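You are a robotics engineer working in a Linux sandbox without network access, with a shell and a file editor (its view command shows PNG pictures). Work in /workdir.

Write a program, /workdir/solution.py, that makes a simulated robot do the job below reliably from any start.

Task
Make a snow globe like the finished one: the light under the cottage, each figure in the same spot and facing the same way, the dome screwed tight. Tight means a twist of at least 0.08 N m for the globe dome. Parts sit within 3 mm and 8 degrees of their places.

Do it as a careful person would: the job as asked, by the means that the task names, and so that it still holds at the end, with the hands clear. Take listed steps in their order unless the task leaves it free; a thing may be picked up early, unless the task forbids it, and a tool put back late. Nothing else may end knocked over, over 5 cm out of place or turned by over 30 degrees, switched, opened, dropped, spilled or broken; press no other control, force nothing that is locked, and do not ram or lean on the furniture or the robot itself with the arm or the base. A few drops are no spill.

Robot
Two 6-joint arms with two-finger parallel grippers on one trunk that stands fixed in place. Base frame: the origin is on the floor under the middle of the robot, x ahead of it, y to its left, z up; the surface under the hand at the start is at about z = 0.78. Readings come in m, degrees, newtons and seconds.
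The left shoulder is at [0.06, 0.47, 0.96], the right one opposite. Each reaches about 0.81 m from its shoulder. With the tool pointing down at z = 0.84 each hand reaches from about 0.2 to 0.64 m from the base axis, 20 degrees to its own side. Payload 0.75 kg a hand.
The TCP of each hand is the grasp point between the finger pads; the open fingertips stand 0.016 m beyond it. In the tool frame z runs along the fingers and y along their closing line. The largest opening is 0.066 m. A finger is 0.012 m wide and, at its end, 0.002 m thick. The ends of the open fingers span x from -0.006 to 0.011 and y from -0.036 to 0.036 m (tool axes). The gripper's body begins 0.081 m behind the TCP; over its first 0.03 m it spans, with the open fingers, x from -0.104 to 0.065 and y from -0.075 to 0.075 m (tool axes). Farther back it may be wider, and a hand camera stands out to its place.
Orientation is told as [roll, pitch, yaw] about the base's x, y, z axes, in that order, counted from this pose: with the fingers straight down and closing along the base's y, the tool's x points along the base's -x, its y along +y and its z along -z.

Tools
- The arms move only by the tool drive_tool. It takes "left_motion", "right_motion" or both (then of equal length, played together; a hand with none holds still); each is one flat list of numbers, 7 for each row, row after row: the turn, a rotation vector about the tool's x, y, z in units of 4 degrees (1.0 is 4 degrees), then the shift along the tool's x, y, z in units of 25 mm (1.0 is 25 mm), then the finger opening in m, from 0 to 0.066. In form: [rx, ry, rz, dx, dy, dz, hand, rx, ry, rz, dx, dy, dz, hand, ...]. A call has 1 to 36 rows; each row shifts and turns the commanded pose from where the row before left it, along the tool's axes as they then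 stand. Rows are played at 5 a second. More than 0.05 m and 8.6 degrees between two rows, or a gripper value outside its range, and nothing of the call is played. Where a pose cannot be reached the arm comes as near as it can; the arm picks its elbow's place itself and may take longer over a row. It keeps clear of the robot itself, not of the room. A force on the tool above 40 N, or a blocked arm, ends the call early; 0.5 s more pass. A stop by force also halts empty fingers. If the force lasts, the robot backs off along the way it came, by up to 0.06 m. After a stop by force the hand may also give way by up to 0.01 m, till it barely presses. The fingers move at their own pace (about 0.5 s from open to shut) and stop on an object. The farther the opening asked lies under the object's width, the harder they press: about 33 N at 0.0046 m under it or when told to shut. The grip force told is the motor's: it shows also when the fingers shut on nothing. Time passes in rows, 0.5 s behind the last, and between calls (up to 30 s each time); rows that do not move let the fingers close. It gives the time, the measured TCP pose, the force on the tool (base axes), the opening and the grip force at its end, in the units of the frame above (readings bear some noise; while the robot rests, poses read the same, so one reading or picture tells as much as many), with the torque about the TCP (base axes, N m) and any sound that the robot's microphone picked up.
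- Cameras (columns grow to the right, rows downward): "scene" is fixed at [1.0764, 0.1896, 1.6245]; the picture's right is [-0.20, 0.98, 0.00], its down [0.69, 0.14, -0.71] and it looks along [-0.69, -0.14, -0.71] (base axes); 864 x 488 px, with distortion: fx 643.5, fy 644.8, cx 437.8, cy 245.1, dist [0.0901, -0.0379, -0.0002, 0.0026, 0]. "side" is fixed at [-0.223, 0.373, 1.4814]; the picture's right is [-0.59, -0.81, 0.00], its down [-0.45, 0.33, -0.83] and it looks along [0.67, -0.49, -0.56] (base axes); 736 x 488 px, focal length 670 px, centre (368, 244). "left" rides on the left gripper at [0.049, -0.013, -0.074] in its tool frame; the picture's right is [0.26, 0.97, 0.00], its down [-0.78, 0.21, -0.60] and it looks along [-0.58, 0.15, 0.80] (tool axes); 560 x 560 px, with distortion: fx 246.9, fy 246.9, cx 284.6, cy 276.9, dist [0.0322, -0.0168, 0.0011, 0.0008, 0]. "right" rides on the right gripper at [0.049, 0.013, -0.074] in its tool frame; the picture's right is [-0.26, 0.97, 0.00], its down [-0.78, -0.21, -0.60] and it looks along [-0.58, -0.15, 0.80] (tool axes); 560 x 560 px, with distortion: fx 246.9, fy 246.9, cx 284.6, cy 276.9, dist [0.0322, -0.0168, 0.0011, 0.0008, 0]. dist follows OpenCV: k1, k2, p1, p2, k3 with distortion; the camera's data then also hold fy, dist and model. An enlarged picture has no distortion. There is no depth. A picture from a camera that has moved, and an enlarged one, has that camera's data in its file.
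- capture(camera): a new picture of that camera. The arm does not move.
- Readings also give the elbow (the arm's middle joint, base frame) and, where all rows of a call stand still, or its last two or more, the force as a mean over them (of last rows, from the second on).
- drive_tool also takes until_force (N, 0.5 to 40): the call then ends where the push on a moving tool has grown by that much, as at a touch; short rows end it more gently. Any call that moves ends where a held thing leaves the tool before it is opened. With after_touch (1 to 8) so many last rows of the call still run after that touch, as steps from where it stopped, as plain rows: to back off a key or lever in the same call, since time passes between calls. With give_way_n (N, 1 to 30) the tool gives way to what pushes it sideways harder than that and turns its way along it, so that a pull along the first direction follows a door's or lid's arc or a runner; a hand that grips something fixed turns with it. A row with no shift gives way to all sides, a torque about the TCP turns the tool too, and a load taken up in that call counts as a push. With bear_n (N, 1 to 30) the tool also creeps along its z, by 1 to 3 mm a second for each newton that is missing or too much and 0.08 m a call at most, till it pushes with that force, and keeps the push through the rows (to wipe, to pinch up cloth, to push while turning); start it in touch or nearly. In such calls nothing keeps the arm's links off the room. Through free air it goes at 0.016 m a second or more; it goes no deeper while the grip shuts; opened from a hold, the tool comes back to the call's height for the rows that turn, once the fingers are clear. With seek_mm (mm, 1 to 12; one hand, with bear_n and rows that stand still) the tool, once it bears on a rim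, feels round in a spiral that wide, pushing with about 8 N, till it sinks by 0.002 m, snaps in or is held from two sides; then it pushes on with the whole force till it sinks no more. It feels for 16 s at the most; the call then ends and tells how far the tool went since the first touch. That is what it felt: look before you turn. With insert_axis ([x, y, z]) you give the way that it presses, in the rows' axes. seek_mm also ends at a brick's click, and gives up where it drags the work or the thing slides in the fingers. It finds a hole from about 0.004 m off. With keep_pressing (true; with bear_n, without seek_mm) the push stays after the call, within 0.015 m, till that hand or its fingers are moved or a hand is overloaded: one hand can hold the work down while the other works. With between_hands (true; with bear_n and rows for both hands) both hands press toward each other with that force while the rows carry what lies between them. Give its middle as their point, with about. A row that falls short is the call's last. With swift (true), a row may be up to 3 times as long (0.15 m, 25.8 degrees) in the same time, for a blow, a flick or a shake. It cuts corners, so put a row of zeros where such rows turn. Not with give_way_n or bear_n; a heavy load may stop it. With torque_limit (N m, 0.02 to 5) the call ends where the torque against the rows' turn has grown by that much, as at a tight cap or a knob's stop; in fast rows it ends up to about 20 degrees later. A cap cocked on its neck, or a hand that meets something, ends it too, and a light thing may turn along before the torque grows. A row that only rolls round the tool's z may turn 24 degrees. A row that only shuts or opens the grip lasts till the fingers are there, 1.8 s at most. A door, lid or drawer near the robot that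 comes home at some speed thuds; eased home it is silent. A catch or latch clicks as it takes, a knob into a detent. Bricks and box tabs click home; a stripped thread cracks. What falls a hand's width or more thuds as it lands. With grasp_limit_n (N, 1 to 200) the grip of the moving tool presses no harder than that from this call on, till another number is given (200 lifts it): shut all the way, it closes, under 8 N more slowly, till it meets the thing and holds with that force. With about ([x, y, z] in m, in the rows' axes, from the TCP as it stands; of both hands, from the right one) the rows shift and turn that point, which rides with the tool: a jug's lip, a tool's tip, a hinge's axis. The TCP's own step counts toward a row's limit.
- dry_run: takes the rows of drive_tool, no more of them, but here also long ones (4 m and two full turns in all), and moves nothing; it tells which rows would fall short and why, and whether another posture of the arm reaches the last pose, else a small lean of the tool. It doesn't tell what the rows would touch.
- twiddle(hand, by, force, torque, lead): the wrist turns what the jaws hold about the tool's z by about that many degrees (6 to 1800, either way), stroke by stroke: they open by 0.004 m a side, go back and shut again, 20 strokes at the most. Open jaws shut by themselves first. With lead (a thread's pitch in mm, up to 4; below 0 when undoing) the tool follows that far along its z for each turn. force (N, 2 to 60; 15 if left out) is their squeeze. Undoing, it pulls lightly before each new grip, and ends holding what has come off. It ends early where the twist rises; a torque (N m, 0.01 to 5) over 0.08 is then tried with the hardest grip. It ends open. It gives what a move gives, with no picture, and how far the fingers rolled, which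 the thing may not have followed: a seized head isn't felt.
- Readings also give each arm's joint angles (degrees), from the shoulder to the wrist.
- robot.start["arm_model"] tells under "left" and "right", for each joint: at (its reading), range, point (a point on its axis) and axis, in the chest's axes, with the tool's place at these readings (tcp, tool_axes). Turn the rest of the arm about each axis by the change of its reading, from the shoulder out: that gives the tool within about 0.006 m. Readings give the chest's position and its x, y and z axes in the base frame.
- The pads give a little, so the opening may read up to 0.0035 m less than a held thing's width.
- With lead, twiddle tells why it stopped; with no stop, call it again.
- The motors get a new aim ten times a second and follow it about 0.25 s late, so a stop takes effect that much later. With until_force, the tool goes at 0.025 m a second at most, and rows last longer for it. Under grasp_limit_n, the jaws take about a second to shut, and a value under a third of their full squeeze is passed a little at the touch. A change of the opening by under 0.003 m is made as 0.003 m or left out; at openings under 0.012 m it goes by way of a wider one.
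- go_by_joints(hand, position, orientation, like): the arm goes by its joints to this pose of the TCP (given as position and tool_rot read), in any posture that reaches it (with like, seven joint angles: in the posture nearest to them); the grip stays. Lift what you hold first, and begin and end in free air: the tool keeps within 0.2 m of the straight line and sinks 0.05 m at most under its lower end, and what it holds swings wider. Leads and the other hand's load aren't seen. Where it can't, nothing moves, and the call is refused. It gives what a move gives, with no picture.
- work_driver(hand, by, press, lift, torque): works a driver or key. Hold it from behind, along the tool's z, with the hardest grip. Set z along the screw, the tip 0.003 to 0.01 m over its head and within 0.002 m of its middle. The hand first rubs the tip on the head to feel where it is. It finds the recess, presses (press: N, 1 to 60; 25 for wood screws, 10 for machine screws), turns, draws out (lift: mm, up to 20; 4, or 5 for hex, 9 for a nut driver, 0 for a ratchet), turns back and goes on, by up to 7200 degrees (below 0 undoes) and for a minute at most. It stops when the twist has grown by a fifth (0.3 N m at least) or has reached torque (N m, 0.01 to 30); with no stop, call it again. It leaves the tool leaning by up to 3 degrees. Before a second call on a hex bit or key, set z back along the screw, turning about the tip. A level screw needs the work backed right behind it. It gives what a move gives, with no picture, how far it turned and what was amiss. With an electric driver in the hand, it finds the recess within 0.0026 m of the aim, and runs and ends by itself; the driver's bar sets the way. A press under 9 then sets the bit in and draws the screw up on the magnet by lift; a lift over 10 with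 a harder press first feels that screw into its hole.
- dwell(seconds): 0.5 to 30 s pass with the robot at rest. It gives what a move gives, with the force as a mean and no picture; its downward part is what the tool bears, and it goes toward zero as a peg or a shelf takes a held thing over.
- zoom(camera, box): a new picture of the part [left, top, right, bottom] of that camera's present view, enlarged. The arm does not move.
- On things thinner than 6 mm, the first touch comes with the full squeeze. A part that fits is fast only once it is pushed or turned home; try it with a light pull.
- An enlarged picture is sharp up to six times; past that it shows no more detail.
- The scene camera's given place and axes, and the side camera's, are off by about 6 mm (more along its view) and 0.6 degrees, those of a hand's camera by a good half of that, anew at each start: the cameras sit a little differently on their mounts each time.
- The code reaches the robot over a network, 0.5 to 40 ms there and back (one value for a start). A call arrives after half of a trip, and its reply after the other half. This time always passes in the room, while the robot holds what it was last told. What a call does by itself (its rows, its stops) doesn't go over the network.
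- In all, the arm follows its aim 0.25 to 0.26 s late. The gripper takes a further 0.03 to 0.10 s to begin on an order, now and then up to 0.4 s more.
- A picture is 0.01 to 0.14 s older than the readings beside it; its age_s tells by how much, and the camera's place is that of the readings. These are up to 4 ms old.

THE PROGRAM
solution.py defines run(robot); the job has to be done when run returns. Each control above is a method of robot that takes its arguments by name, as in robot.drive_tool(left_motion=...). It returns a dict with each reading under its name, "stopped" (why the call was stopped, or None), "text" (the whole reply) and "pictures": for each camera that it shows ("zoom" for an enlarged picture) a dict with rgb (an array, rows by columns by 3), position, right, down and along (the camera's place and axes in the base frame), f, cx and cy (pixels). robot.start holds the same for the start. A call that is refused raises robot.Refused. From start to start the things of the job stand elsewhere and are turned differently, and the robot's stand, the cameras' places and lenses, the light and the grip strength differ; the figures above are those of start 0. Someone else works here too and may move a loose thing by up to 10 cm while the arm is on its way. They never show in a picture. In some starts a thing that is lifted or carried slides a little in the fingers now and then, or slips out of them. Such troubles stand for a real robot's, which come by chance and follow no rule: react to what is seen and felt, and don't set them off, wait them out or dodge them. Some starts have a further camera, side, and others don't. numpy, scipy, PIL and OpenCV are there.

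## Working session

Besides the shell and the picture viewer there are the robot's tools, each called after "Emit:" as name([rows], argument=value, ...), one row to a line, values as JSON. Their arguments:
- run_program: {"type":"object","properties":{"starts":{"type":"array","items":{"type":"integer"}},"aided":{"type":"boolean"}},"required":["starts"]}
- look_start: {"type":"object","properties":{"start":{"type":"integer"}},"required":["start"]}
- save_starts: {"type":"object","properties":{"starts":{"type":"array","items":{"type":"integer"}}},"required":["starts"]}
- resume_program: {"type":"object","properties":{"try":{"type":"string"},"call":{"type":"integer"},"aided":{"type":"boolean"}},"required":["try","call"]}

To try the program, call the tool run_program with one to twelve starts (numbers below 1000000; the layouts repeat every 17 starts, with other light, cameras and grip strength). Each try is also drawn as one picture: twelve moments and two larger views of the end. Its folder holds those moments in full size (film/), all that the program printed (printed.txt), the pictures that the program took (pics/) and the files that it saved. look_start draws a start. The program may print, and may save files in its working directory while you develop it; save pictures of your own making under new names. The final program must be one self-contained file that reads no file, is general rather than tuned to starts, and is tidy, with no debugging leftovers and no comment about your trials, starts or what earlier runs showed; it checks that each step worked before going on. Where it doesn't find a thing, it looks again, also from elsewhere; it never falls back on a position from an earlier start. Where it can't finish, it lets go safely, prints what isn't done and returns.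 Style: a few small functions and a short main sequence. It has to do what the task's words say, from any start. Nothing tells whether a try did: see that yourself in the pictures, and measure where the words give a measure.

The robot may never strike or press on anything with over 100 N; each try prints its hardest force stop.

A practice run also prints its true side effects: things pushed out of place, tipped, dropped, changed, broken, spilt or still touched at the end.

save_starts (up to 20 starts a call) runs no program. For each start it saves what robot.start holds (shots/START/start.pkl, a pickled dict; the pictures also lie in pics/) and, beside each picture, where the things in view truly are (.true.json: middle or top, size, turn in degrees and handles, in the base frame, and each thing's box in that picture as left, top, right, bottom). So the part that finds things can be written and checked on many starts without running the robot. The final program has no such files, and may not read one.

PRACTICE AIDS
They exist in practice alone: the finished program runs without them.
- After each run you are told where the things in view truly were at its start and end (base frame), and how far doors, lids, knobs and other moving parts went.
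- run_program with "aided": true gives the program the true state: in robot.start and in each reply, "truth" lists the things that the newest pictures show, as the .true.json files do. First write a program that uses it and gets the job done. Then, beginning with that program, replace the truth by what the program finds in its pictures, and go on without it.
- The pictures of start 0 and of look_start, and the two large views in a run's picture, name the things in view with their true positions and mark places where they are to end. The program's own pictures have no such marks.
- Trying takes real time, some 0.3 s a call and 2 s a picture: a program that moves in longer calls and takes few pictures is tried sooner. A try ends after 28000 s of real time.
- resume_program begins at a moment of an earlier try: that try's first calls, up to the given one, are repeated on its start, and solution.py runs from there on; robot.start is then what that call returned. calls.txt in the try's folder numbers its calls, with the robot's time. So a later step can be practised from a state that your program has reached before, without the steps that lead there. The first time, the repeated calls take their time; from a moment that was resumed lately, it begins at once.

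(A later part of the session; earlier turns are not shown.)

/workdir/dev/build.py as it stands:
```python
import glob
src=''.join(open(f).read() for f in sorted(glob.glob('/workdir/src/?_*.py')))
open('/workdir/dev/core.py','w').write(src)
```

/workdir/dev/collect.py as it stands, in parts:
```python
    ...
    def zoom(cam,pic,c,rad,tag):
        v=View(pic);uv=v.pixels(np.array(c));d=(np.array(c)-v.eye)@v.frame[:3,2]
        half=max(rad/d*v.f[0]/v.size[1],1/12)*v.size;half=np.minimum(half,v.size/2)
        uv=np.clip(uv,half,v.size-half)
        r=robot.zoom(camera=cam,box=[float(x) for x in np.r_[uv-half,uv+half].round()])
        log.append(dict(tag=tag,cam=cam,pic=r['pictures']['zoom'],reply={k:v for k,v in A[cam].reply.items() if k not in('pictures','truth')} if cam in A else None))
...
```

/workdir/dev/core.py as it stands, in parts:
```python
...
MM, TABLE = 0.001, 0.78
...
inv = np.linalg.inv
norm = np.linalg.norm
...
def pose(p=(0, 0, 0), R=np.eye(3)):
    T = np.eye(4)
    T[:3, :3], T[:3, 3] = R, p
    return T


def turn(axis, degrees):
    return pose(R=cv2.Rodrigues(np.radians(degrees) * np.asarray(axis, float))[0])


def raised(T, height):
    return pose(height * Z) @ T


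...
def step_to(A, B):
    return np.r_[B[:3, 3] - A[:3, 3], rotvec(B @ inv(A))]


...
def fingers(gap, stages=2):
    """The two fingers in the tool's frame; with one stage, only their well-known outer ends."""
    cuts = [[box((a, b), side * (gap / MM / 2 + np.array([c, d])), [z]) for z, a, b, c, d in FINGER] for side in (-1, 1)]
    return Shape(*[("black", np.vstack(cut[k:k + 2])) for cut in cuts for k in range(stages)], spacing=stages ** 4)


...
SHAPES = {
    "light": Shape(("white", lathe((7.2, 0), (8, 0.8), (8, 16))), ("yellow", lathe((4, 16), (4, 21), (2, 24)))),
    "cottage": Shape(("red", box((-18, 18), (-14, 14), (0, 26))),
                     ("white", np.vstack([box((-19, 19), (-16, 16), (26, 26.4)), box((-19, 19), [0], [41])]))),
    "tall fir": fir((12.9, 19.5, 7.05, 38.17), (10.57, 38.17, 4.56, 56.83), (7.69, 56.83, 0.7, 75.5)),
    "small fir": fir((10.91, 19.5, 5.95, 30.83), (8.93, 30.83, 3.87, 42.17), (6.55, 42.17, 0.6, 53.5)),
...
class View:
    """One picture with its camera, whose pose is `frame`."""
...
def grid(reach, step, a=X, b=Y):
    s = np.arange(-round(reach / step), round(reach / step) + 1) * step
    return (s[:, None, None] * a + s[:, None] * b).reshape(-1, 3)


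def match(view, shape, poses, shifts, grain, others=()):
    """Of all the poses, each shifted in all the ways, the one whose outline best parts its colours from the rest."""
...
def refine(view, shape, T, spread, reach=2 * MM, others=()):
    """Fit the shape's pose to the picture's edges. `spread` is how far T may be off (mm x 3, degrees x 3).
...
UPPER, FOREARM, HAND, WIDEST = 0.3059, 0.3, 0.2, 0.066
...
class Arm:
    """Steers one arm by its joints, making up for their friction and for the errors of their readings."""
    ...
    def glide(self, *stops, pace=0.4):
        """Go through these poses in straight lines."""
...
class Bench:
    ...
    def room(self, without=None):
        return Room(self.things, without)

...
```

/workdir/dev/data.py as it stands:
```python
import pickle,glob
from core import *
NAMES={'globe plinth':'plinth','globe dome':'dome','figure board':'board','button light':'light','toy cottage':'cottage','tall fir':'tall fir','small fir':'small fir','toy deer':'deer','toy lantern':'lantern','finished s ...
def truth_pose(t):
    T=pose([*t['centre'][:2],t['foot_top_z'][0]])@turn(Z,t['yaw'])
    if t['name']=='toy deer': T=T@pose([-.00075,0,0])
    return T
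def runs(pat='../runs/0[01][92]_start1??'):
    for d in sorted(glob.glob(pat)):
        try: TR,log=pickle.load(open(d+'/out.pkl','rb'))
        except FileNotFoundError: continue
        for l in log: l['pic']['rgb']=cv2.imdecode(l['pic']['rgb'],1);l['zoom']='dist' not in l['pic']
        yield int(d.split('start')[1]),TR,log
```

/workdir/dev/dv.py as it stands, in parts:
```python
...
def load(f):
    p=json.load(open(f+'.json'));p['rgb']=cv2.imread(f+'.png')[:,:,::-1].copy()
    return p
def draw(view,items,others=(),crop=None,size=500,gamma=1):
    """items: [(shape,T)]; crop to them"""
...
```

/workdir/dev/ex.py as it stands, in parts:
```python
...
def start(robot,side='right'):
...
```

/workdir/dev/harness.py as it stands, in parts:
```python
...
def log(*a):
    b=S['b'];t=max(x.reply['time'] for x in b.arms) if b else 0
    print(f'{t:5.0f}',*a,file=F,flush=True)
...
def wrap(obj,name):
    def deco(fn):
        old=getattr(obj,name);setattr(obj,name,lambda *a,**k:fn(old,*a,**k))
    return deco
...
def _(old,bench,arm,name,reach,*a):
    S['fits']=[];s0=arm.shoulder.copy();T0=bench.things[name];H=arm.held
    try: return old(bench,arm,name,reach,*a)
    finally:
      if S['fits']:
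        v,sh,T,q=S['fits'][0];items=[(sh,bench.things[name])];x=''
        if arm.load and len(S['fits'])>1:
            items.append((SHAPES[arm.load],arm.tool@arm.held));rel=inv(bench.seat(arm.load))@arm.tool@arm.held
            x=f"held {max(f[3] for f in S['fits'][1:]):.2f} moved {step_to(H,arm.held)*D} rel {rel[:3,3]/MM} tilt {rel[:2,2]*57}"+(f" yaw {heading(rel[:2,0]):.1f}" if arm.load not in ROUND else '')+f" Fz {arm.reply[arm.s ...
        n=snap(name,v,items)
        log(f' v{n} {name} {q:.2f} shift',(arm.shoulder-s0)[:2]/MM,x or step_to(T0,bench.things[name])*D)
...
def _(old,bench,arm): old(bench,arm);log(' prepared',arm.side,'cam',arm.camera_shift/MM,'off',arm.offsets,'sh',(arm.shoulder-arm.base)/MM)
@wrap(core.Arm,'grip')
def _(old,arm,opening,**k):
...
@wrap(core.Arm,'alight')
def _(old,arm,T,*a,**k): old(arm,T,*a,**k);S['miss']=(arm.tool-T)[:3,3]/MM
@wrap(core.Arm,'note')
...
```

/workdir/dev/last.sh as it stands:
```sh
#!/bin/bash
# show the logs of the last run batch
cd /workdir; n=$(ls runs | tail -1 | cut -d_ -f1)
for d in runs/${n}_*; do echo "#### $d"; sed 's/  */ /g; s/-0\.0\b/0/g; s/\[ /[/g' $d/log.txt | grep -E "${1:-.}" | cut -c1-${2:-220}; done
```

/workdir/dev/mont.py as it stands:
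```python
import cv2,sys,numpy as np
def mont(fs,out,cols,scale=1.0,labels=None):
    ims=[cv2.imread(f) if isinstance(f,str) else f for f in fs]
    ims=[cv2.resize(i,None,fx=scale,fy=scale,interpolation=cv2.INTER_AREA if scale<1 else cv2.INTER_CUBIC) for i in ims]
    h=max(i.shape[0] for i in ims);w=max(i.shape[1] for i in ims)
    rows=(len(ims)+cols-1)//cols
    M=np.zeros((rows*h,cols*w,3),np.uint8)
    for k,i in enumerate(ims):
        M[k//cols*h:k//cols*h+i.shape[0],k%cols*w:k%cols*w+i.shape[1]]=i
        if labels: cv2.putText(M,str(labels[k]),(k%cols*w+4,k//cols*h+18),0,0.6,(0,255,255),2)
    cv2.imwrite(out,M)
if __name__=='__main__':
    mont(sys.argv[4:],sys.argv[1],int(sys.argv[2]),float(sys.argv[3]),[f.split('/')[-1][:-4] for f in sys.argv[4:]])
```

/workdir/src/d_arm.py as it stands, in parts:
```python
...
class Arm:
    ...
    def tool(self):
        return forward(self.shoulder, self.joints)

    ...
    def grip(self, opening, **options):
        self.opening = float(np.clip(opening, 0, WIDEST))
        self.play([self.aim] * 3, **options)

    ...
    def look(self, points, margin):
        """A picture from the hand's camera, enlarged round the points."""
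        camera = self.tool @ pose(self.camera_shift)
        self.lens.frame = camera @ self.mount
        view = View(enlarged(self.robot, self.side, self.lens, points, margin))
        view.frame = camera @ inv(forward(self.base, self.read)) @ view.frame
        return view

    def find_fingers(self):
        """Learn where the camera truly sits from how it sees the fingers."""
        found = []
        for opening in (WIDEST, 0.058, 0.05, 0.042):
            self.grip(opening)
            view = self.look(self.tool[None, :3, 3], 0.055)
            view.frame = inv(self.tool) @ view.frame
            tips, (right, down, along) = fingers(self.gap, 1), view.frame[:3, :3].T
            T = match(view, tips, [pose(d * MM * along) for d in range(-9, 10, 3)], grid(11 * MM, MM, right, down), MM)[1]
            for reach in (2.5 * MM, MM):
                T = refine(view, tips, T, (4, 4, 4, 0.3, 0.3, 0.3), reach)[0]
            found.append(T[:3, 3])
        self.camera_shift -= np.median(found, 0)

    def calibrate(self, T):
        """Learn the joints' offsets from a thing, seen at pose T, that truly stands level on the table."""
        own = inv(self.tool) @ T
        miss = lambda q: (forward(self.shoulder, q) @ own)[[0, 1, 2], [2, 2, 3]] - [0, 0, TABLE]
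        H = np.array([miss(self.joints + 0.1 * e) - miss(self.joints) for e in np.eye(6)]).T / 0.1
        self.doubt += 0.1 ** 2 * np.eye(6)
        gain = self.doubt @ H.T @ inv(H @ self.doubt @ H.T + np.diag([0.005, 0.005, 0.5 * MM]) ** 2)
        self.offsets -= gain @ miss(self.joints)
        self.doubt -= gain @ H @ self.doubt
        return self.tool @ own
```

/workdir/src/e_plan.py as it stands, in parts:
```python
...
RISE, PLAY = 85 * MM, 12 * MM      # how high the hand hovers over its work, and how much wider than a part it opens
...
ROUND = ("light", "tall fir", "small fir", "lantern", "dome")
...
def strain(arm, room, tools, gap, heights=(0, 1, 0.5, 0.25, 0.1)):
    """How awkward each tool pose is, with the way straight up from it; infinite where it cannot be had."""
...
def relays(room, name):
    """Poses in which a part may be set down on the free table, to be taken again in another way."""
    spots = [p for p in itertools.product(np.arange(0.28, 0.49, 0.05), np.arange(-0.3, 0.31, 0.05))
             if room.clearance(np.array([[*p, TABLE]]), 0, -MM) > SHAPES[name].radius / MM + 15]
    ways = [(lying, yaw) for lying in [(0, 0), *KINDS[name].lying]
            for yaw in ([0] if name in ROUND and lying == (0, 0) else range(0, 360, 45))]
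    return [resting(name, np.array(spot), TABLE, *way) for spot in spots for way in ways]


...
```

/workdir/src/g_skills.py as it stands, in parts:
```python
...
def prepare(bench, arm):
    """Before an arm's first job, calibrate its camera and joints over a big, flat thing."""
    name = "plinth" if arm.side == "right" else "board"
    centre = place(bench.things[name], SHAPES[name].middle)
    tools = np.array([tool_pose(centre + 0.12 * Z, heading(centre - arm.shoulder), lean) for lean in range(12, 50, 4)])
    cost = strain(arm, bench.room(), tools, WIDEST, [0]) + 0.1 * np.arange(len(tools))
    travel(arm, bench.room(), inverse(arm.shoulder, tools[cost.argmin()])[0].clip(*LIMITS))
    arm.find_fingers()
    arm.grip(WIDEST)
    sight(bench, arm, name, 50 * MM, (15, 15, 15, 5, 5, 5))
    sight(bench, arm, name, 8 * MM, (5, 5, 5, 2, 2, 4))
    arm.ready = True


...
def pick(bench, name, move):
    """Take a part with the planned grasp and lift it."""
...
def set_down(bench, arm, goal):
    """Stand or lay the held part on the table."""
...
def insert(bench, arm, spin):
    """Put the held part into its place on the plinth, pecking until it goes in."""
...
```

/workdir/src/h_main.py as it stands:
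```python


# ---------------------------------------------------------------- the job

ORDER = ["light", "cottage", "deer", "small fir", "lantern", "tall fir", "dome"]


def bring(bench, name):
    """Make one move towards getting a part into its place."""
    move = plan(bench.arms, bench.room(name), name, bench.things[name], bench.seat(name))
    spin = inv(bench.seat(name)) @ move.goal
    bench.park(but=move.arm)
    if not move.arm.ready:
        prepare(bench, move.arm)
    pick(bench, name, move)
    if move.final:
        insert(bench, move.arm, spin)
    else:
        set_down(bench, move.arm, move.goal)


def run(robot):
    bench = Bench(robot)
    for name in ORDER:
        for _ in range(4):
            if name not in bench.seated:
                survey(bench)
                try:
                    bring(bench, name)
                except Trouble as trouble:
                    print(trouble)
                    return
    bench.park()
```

View /workdir/runs/020_start103/film.png

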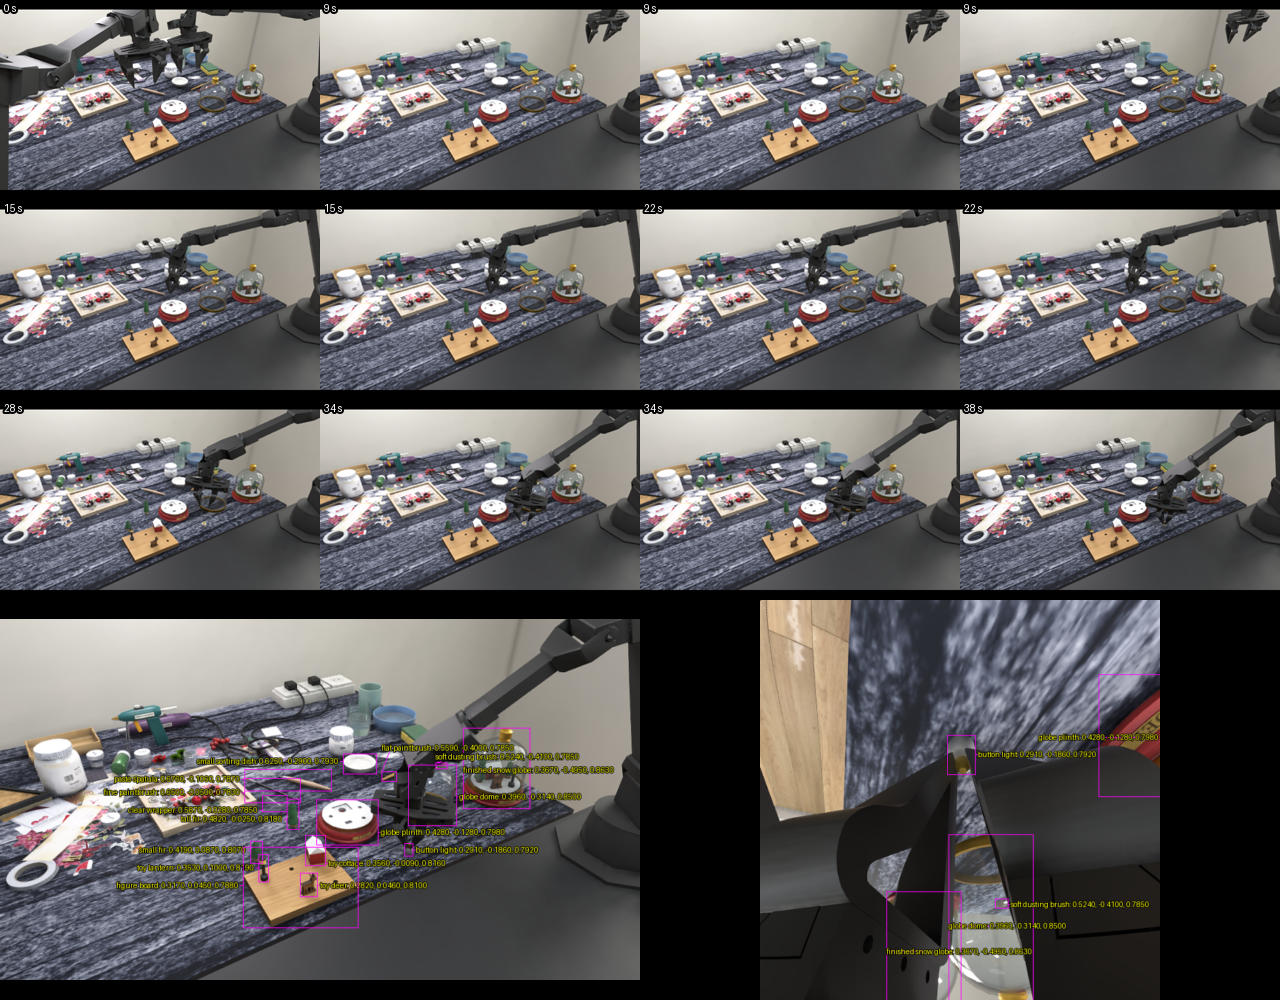

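```bash
cd /workdir/dev; cat > t14.py <<'E'
import sys,glob,types,pickle
from core import *
from dv import *
np.set_printoptions(precision=2,suppress=True,linewidth=170)
d='../runs/020_start103/pics/'
p0=load(d+'000_right');print({k:v for k,v in p0.items() if k!='rgb'})
E
python3 t14.py; cat t9.py | head -40; ls -la t*.py
```

```text
{'position': [0.2823, -0.1118, 1.1216], 'right': [0.2573, 0.9662, -0.0113], 'down': [0.779, -0.2005, 0.5941], 'along': [0.5718, -0.1617, -0.8043], 'f': 246.9, 'cx': 284.6, 'cy': 276.9, 'fy': 246.9, 'dist': [0.0322, -0.0168, 0.0011, 0.0008, 0], 'model': 'radial', 'age_s': 0.113}
from data import *
from mont import mont
S,fits=pickle.load(open('col.pkl','rb'))
ims=[];lab=[]
def rect(v,T,o,a,b,w,h,s=8):
    u,vv=np.meshgrid(np.arange(w*s)/s,np.arange(h*s)/s)
    P=(np.array(o)+u[...,None]*np.array(a)+vv[...,None]*np.array(b))*MM
    return v.sample(v.rgb,place(T,P))[:,:,::-1].astype(np.uint8)
for s,TR,log in runs():
    for i,l in enumerate(log):
        if (s,i) not in fits: continue
        T,q=fits[s,i];v=View(l['pic'])
        if l['tag']=='toy cottage' and q>.5:
            e=unit(place(inv(T),v.eye))
            if e[1]<-.4: ims.append(rect(v,T,(-20,-14,28),X,-Z,40,30));lab.append(f"{s}{l['cam'][0]}")
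        if l['tag']=='figure board' and l['cam']=='scene' and s<104:
            cv2.imwrite('m2.png',rect(v,T,(-90,70,16),X,-Y,180,140,4))
        if l['tag']=='finished snow globe': pass
for s,TR,log in runs():
    if s in(103,105,106,110,117):
        for l in log:
            if l['tag']=='finished snow globe': ims.append(cv2.resize(l['pic']['rgb'][:,188:676,::-1],(320,320))[40:280]);lab.append(str(s))
mont(ims,'m1.png',5,1,lab)
-rw-r--r-- 1 agent agent 1839 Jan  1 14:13 t1.py
-rw-r--r-- 1 agent agent  621 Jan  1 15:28 t10.py
-rw-r--r-- 1 agent agent  957 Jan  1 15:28 t11.py
-rw-r--r-- 1 agent agent 1021 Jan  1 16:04 t12.py
-rw-r--r-- 1 agent agent 1607 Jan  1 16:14 t13.py
-rw-r--r-- 1 agent agent  227 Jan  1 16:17 t14.py
-rw-r--r-- 1 agent agent 1167 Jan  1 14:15 t2.py
-rw-r--r-- 1 agent agent 2101 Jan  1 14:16 t3.py
-rw-r--r-- 1 agent agent 1289 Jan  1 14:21 t4.py
-rw-r--r-- 1 agent agent 1537 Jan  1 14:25 t5.py
-rw-r--r-- 1 agent agent  348 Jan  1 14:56 t6.py
-rw-r--r-- 1 agent agent  493 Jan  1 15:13 t7.py
-rw-r--r-- 1 agent agent 1295 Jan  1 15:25 t8.py
-rw-r--r-- 1 agent agent 1076 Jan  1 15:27 t9.py
```

```bash
cd /workdir/dev; cat > t14.py <<'E'
import sys,glob,types,pickle
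from core import *
from dv import *
np.set_printoptions(precision=2,suppress=True,linewidth=170)
st=pickle.load(open('../shots/0/start.pkl','rb'))
M=Arm(types.SimpleNamespace(start=st),'right').mount;print(M[:3,3])
ims=[]
for d in ('../runs/020_start103/pics/','../runs/019_start106/pics/'):
  for f,gap in zip(sorted(glob.glob(d+'*zoom.png')),(.066,.058,.05,.042)):
    view=View(load(f[:-4]));view.frame=M
    tips, (right, down, along) = fingers(gap, 1), view.frame[:3, :3].T
    sc,T = match(view, tips, [pose(d * MM * along) for d in range(-9, 10, 3)], grid(11 * MM, MM, right, down), MM)
    T0=T
    for reach in (2.5 * MM, MM): T,q = refine(view, tips, T, (4, 4, 4, 0.3, 0.3, 0.3), reach)
    print(gap,round(sc,2),T0[:3,3]/MM,T[:3,3]/MM,round(q,2))
    if gap in(.066,.042): ims.append(draw(view,[(tips,T)],crop=False,size=760,gamma=.6))
mont(ims,'m1.png',2,1)
E
python3 t14.py
```

```text
[ 0.05  0.01 -0.07]
0.066 0.38 [ 2.31 -4.56 11.99] [ 2.99 -3.33 10.97] 0.4
0.058 0.43 [ 7.34  1.94 -1.84] [ 7.38  1.93 -1.72] 0.62
0.05 0.53 [ 2.85  2.82 13.78] [ 3.77  3.38 14.13] 0.35
0.042 0.49 [4.75 3.33 7.77] [4.14 2.79 8.41] 0.44
0.066 0.46 [-0.27 -5.24 -1.19] [-0.27 -4.67 -0.95] 0.65
0.058 0.5 [-3.64 -4.07  7.83] [-3.4  -3.87  7.55] 0.48
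0.05 0.53 [-0.53 -4.28 -1.19] [-0.49 -4.77 -0.25] 0.58
0.042 0.56 [-1.22 -5.5   1.81] [-0.6  -4.79  0.  ] 0.55
```

View /workdir/dev/m1.png

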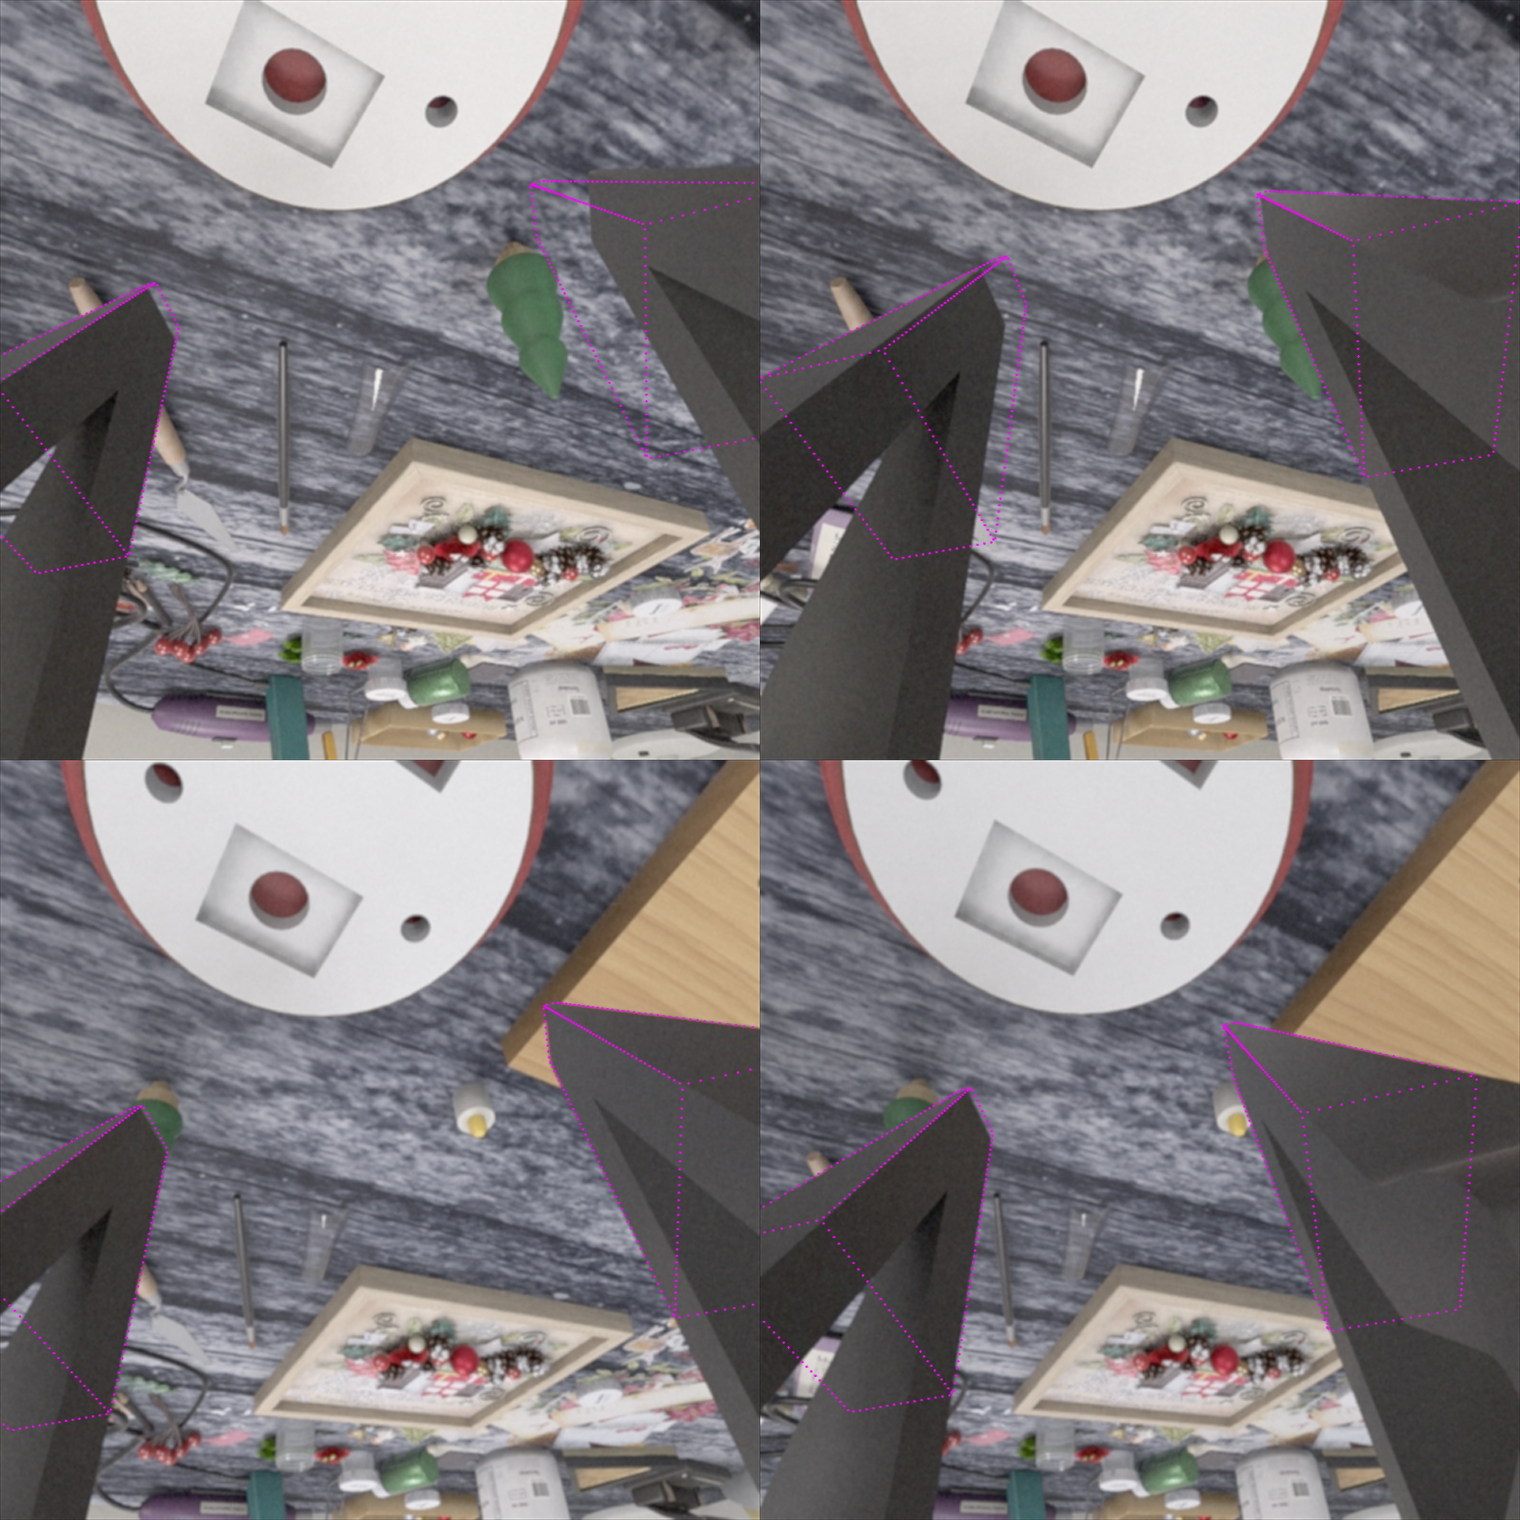

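```bash
cd /workdir; python3 - <<'E'
s=open('src/d_arm.py').read()
a=s.index('    def find_fingers(');b=s.index('    def calibrate(')
s=s[:a]+'''    def find_fingers(self):
        """Learn where the camera truly sits from how it sees the fingers."""
        shots, fits = [], []
        for opening in (0.042, 0.054, WIDEST):
            self.grip(opening)
            view = self.look(self.tool[None, :3, 3], 0.055)
            view.frame = inv(self.tool) @ view.frame
            shots.append((view, fingers(self.gap, 1)))
        spread, (right, down, along) = (4, 4, 4, 0.3, 0.3, 0.3), view.frame[:3, :3].T
        for shot, distance in itertools.product(shots, np.arange(-10, 11, 2.5) * MM):
            T = match(*shot, [pose(distance * along)], grid(12 * MM, MM, right, down), MM)[1]
            fits.append(refine(*shot, T, spread, 2 * MM))
        best = max(fits, key=lambda fit: fit[1])[0]
        self.camera_shift -= np.median([refine(*shot, best, spread, MM)[0][:3, 3] for shot in shots], 0)

'''+s[b:]
open('src/d_arm.py','w').write(s)
s=open('src/g_skills.py').read()
s=s.replace("    arm.find_fingers()\n    arm.grip(WIDEST)\n","    arm.find_fingers()\n")
open('src/g_skills.py','w').write(s)
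s=open('dev/harness.py').read()
s=s.replace("@wrap(core.Arm,'grip')",'''@wrap(core.Arm,'find_fingers')
def _(old,arm):
    S['fits']=[];old(arm);f=S['fits'];log(' fingers',*[f'{T[:3,3]/MM} {q:.2f}' for _,_,T,q in f[-3:]],'rival',max([q for _,_,T,q in f if norm(T[:3,3]+arm.camera_shift)>3*MM],default=0).round(2))
@wrap(core.Arm,'grip')''')
open('dev/harness.py','w').write(s)
E
python3 dev/build.py
```

```text
(no output)
```

Emit:
run_program(starts=[103], aided=true)

```text
start 103: the program ran to its end; ended at 96 s after 51 calls; force stops 0; side effects: none; picture: runs/021_start103/film.png
truly, at the start (base frame, m): globe plinth middle [0.428, -0.128, 0.798], turned -92.0 degrees; button light middle [0.292, -0.185, 0.792], turned 123.0 degrees; toy cottage middle [0.356, -0.009, 0.816], turned 164.0 degrees; tall fir middle [0.482, -0.025, 0.818], turned -92.0 degrees; small fir middle [0.419, 0.087, 0.807], turned -104.0 degrees; toy deer middle [0.282, 0.046, 0.81], turned -91.0 degrees; toy lantern middle [0.353, 0.1, 0.819], turned -91.0 degrees; globe dome middle [0.396, -0.314, 0.85], turned -113.0 degrees; figure board middle [0.317, 0.045, 0.788], turned -91.0 degrees; clear wrapper middle [0.587, -0.028, 0.785], its own corners [[0.553, -0.024, 0.78], [0.561, -0.049, 0.78], [0.62, -0.025, 0.78], [0.615, -0.011, 0.781]], 72% lying open; paste spatula middle [0.676, -0.106, 0.787], turned -147.0 degrees; fine paintbrush middle [0.65, -0.05, 0.783], turned 23.0 degrees; small sorting dish middle [0.625, -0.29, 0.793], turned -90.0 degrees; soft dusting brush middle [0.524, -0.41, 0.785], turned -87.0 degrees; finished snow globe middle [0.367, -0.495, 0.863], turned -106.0 degrees; flat paintbrush middle [0.559, -0.4, 0.785], turned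 -82.0 degrees
truly, at the end (base frame, m): globe plinth middle [0.428, -0.128, 0.798], turned -92.0 degrees; button light middle [0.45, -0.128, 0.817], turned -167.0 degrees; toy cottage middle [0.331, 0.043, 0.816], turned 152.0 degrees; tall fir middle [0.482, -0.025, 0.818], turned -92.0 degrees; small fir middle [0.419, 0.087, 0.807], turned -104.0 degrees; toy deer middle [0.282, 0.046, 0.81], turned -91.0 degrees; toy lantern middle [0.353, 0.1, 0.819], turned -91.0 degrees; globe dome middle [0.396, -0.314, 0.85], turned -113.0 degrees; figure board middle [0.317, 0.045, 0.788], turned -91.0 degrees; clear wrapper middle [0.587, -0.028, 0.785], its own corners [[0.553, -0.024, 0.78], [0.561, -0.049, 0.78], [0.62, -0.025, 0.78], [0.615, -0.011, 0.781]], 72% lying open; fine paintbrush middle [0.65, -0.05, 0.783], turned 23.0 degrees; paste spatula middle [0.676, -0.106, 0.787], turned -147.0 degrees; fox card middle [0.579, 0.277, 0.781], turned -48.0 degrees; Christmas frame middle [0.707, 0.122, 0.794], turned -86.0 degrees; small sorting dish middle [0.625, -0.29, 0.793], turned -90.0 degrees; foam tape roll middle [0.599, 0.459, 0.785], turned -90.0 degrees
the cottage is not where it was
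```

```bash
/workdir/dev/last.sh
```

```text
#### runs/021_start103
 9 == light right lean [10.0 10.0] w 0.016 from [0.292, -0.185, 0.78] to seat 0.0s
 19 fingers [7.8 1.1 -0.9] 0.62 [7.9 1.2 -1.0] 0.61 [8.1 1.1 -1.3] 0.62 rival 0.5
 19 v1 plinth 0.75 shift [-9.0 4.9] [0.0 0.0 0.4 0.0 0.1 0.6]
 19 v2 plinth 0.68 shift [1.1 1.5] [0.0 0.0 -0.5 0.1 -0.4 -0.2]
 19 prepared right cam [-7.9 -1.1 1.0] off [-0.1 0.3 0.1 -1.9 -1.6 -0.1] sh [-7.9 6.3 0.0]
 25 v3 light 0.78 shift [-0.3 -3.0] [0.0 0.0 1.2 -0.3 -0.3 8.4]
 32 v4 light 0.66 shift [1.1 -0.2] [0.0 0.0 -0.3 0.0 0.0 0.5]
 38 gap 14.8 F 17.3 miss [-0.4 0.5 -0.3] trim [0.1 -1.1 -2.1]
 48 v5 plinth 0.74 shift [0.5 3.9] held 0.41 moved [1.0 0.2 0.0 0.2 -0.3 0.0] rel [-3.5 -1.8 85.9] tilt [-0.1 0.1] Fz -2.7
 52 v6 plinth 0.74 shift [0.5 0.0] held 0.41 moved [0.2 -0.1 0.3 0.0 0.0 0.0] rel [0 -0.7 44.0] tilt [0.3 -0.1] Fz 6.5
 58 v7 plinth 0.80 shift [-0.4 -0.7] held 0.53 moved [-0.1 0.1 0.2 0.0 0.4 0.2] rel [-0.1 -1.7 11.3] tilt [0.1 -0.1] Fz 1.7
 67 v8 plinth 0.82 shift [-0.9 -0.4] held 0.47 moved [-0.4 0.1 0.2 -0.8 -0.7 -0.1] rel [-3.9 2.1 6.7] tilt [1.5 -0.5] Fz 14.0
 78 v9 plinth 0.79 shift [0.2 -0.2] held 0.51 moved [0.1 0.1 -0.5 0 -0.6 -0.3] rel [-0.8 -0.5 1.6] tilt [0.3 -0.4] Fz 5.1
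 85 before letting go TRUE rel [-0.8 0 0] yaw -75 tilt 1 pl [0.428, -0.128] -92.0
 85 after TRUE rel [-0.8 0 0] yaw -75 tilt 0 pl [0.428, -0.128] -92.0
 87 == cottage right lean [10.0 10.0] w 0.038 from [0.356, -0.009, 0.796] to seat 0.1s
 90 v10 cottage 0.94 shift [-2.2 -0.1] [0.0 0.0 -1.6 -1.1 0.2 0.5]
 96 v11 cottage 0.06 shift [0.0 0.0] [0.0 0.0 0.0 0.0 0.0 0.0]
 96 PRINT the cottage is not where it was
 96 END
```

```bash
cd /workdir; python3 - <<'E'
s=open('src/g_skills.py').read()
s+='''

def recover(bench, arm):
    """After trouble, set down whatever is still held and get the hand clear."""
    if arm.load and arm.gap > 3 * MM:
        spins = [turn(Z, a) for a in (range(0, 360, 30) if arm.load in ROUND else [0])]
        goals = np.array([T @ spin for T in relays(bench.room(), arm.load) for spin in spins])
        tools = goals @ inv(arm.held)
        cost = strain(arm, bench.room(), tools, arm.gap + PLAY) - 10 * np.minimum(-tools[:, 2, 2], 0.95)
        arm.glide(raised(arm.tool, RISE), pace=0.2)
        set_down(bench, arm, goals[cost.argmin()])
    else:
        arm.load = None
        arm.grip(max(arm.opening, arm.gap + PLAY * (arm.opening == 0)))
        arm.glide(raised(arm.tool, RISE), pace=0.3)
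'''
open('src/g_skills.py','w').write(s)
s=open('src/h_main.py').read()
a=s.index('    if not move.arm.ready');b=s.index('def run(')
s=s[:a]+'''    try:
        if not move.arm.ready:
            prepare(bench, move.arm)
        pick(bench, name, move)
        if move.final:
            insert(bench, move.arm, spin)
        else:
            set_down(bench, move.arm, move.goal)
    except Trouble as trouble:
        print(trouble)
        recover(bench, move.arm)


'''+s[b:]
open('src/h_main.py','w').write(s)
s=open('src/e_plan.py').read()
s=s.replace("np.arange(-0.3, 0.31, 0.05))","np.arange(-0.4, 0.31, 0.05))").replace("> SHAPES[name].radius / MM + 15]","> min(SHAPES[name].radius / MM, 60) + 15]")
open('src/e_plan.py','w').write(s)
s=open('dev/harness.py').read()
s=s.replace('''Fz {arm.reply[arm.side+'_ft_force'][2]}"''','''Fz {arm.reply[arm.side+'_ft_force'][2]} miss {S['miss']} then {(arm.tool[:3,3]-S['at'])/MM}"''')
s=s.replace("S['miss']=(arm.tool-T)[:3,3]/MM","S['miss']=(arm.tool-T)[:3,3]/MM;S['at']=arm.tool[:3,3]-arm.shoulder;S['at']=arm.tool[:3,3]")
s=s.replace("    S['fits']=[];s0=","    S['then']=(arm.tool[:3,3]-S.get('at',0))/MM;S['fits']=[];s0=").replace("then {(arm.tool[:3,3]-S['at'])/MM}","then {S['then']}")
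s=s.replace("moved {step_to(H,arm.held)*D}","moved {norm(step_to(H,arm.held)[:3])/MM:.1f},{norm(step_to(H,arm.held)[3:])*57:.1f}")
open('dev/harness.py','w').write(s)
E
python3 dev/build.py
```

```text
(no output)
```

Emit:
run_program(starts=[103], aided=true)

```text
start 103: the program ran to its end; ended at 642 s after 305 calls; force stops 0; side effects: none; picture: runs/022_start103/film.png
truly, at the start (base frame, m): globe plinth middle [0.428, -0.128, 0.798], turned -92.0 degrees; button light middle [0.292, -0.185, 0.792], turned 123.0 degrees; toy cottage middle [0.356, -0.009, 0.816], turned 164.0 degrees; tall fir middle [0.482, -0.025, 0.818], turned -92.0 degrees; small fir middle [0.419, 0.087, 0.807], turned -104.0 degrees; toy deer middle [0.282, 0.046, 0.81], turned -91.0 degrees; toy lantern middle [0.353, 0.1, 0.819], turned -91.0 degrees; globe dome middle [0.396, -0.314, 0.85], turned -113.0 degrees; figure board middle [0.317, 0.045, 0.788], turned -91.0 degrees; clear wrapper middle [0.587, -0.028, 0.785], its own corners [[0.553, -0.024, 0.78], [0.561, -0.049, 0.78], [0.62, -0.025, 0.78], [0.615, -0.011, 0.781]], 72% lying open; paste spatula middle [0.676, -0.106, 0.787], turned -147.0 degrees; fine paintbrush middle [0.65, -0.05, 0.783], turned 23.0 degrees; small sorting dish middle [0.625, -0.29, 0.793], turned -90.0 degrees; soft dusting brush middle [0.524, -0.41, 0.785], turned -87.0 degrees; finished snow globe middle [0.367, -0.495, 0.863], turned -106.0 degrees; flat paintbrush middle [0.559, -0.4, 0.785], turned -82.0 degrees
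truly, at the end (base frame, m): globe plinth middle [0.428, -0.128, 0.798], turned -91.0 degrees; button light middle [0.451, -0.128, 0.817], turned -139.0 degrees; toy cottage middle [0.45, -0.129, 0.832], turned -91.0 degrees; tall fir middle [0.437, -0.093, 0.844], turned -112.0 degrees; small fir middle [0.436, -0.164, 0.833], turned -24.0 degrees; toy deer middle [0.353, -0.093, 0.789], turned -55.0 degrees; toy lantern middle [0.398, -0.15, 0.839], turned -107.0 degrees; globe dome middle [0.428, -0.128, 0.882], turned 22.0 degrees; finished snow globe middle [0.367, -0.495, 0.863], turned -106.0 degrees; soft dusting brush middle [0.524, -0.41, 0.785], turned -87.0 degrees; flat paintbrush middle [0.559, -0.4, 0.785], turned -82.0 degrees; foam tape roll middle [0.599, 0.459, 0.785], turned -90.0 degrees; greeting card middle [0.58, 0.63, 0.78], turned -84.0 degrees; paper hat cutout middle [0.576, 0.378, 0.781], turned 101.0 degrees; plywood sledge shape middle [0.611, 0.392, 0.783], turned 70.0 degrees; paper poinsettia middle [0.614, 0.395, 0.78], turned 63.0 degrees
the deer is not where it was
the plinth is not where it was
the right arm was stopped: stopped in row 6 (right hand): the held thing left the tool; the commanded pose is now the measured one
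```

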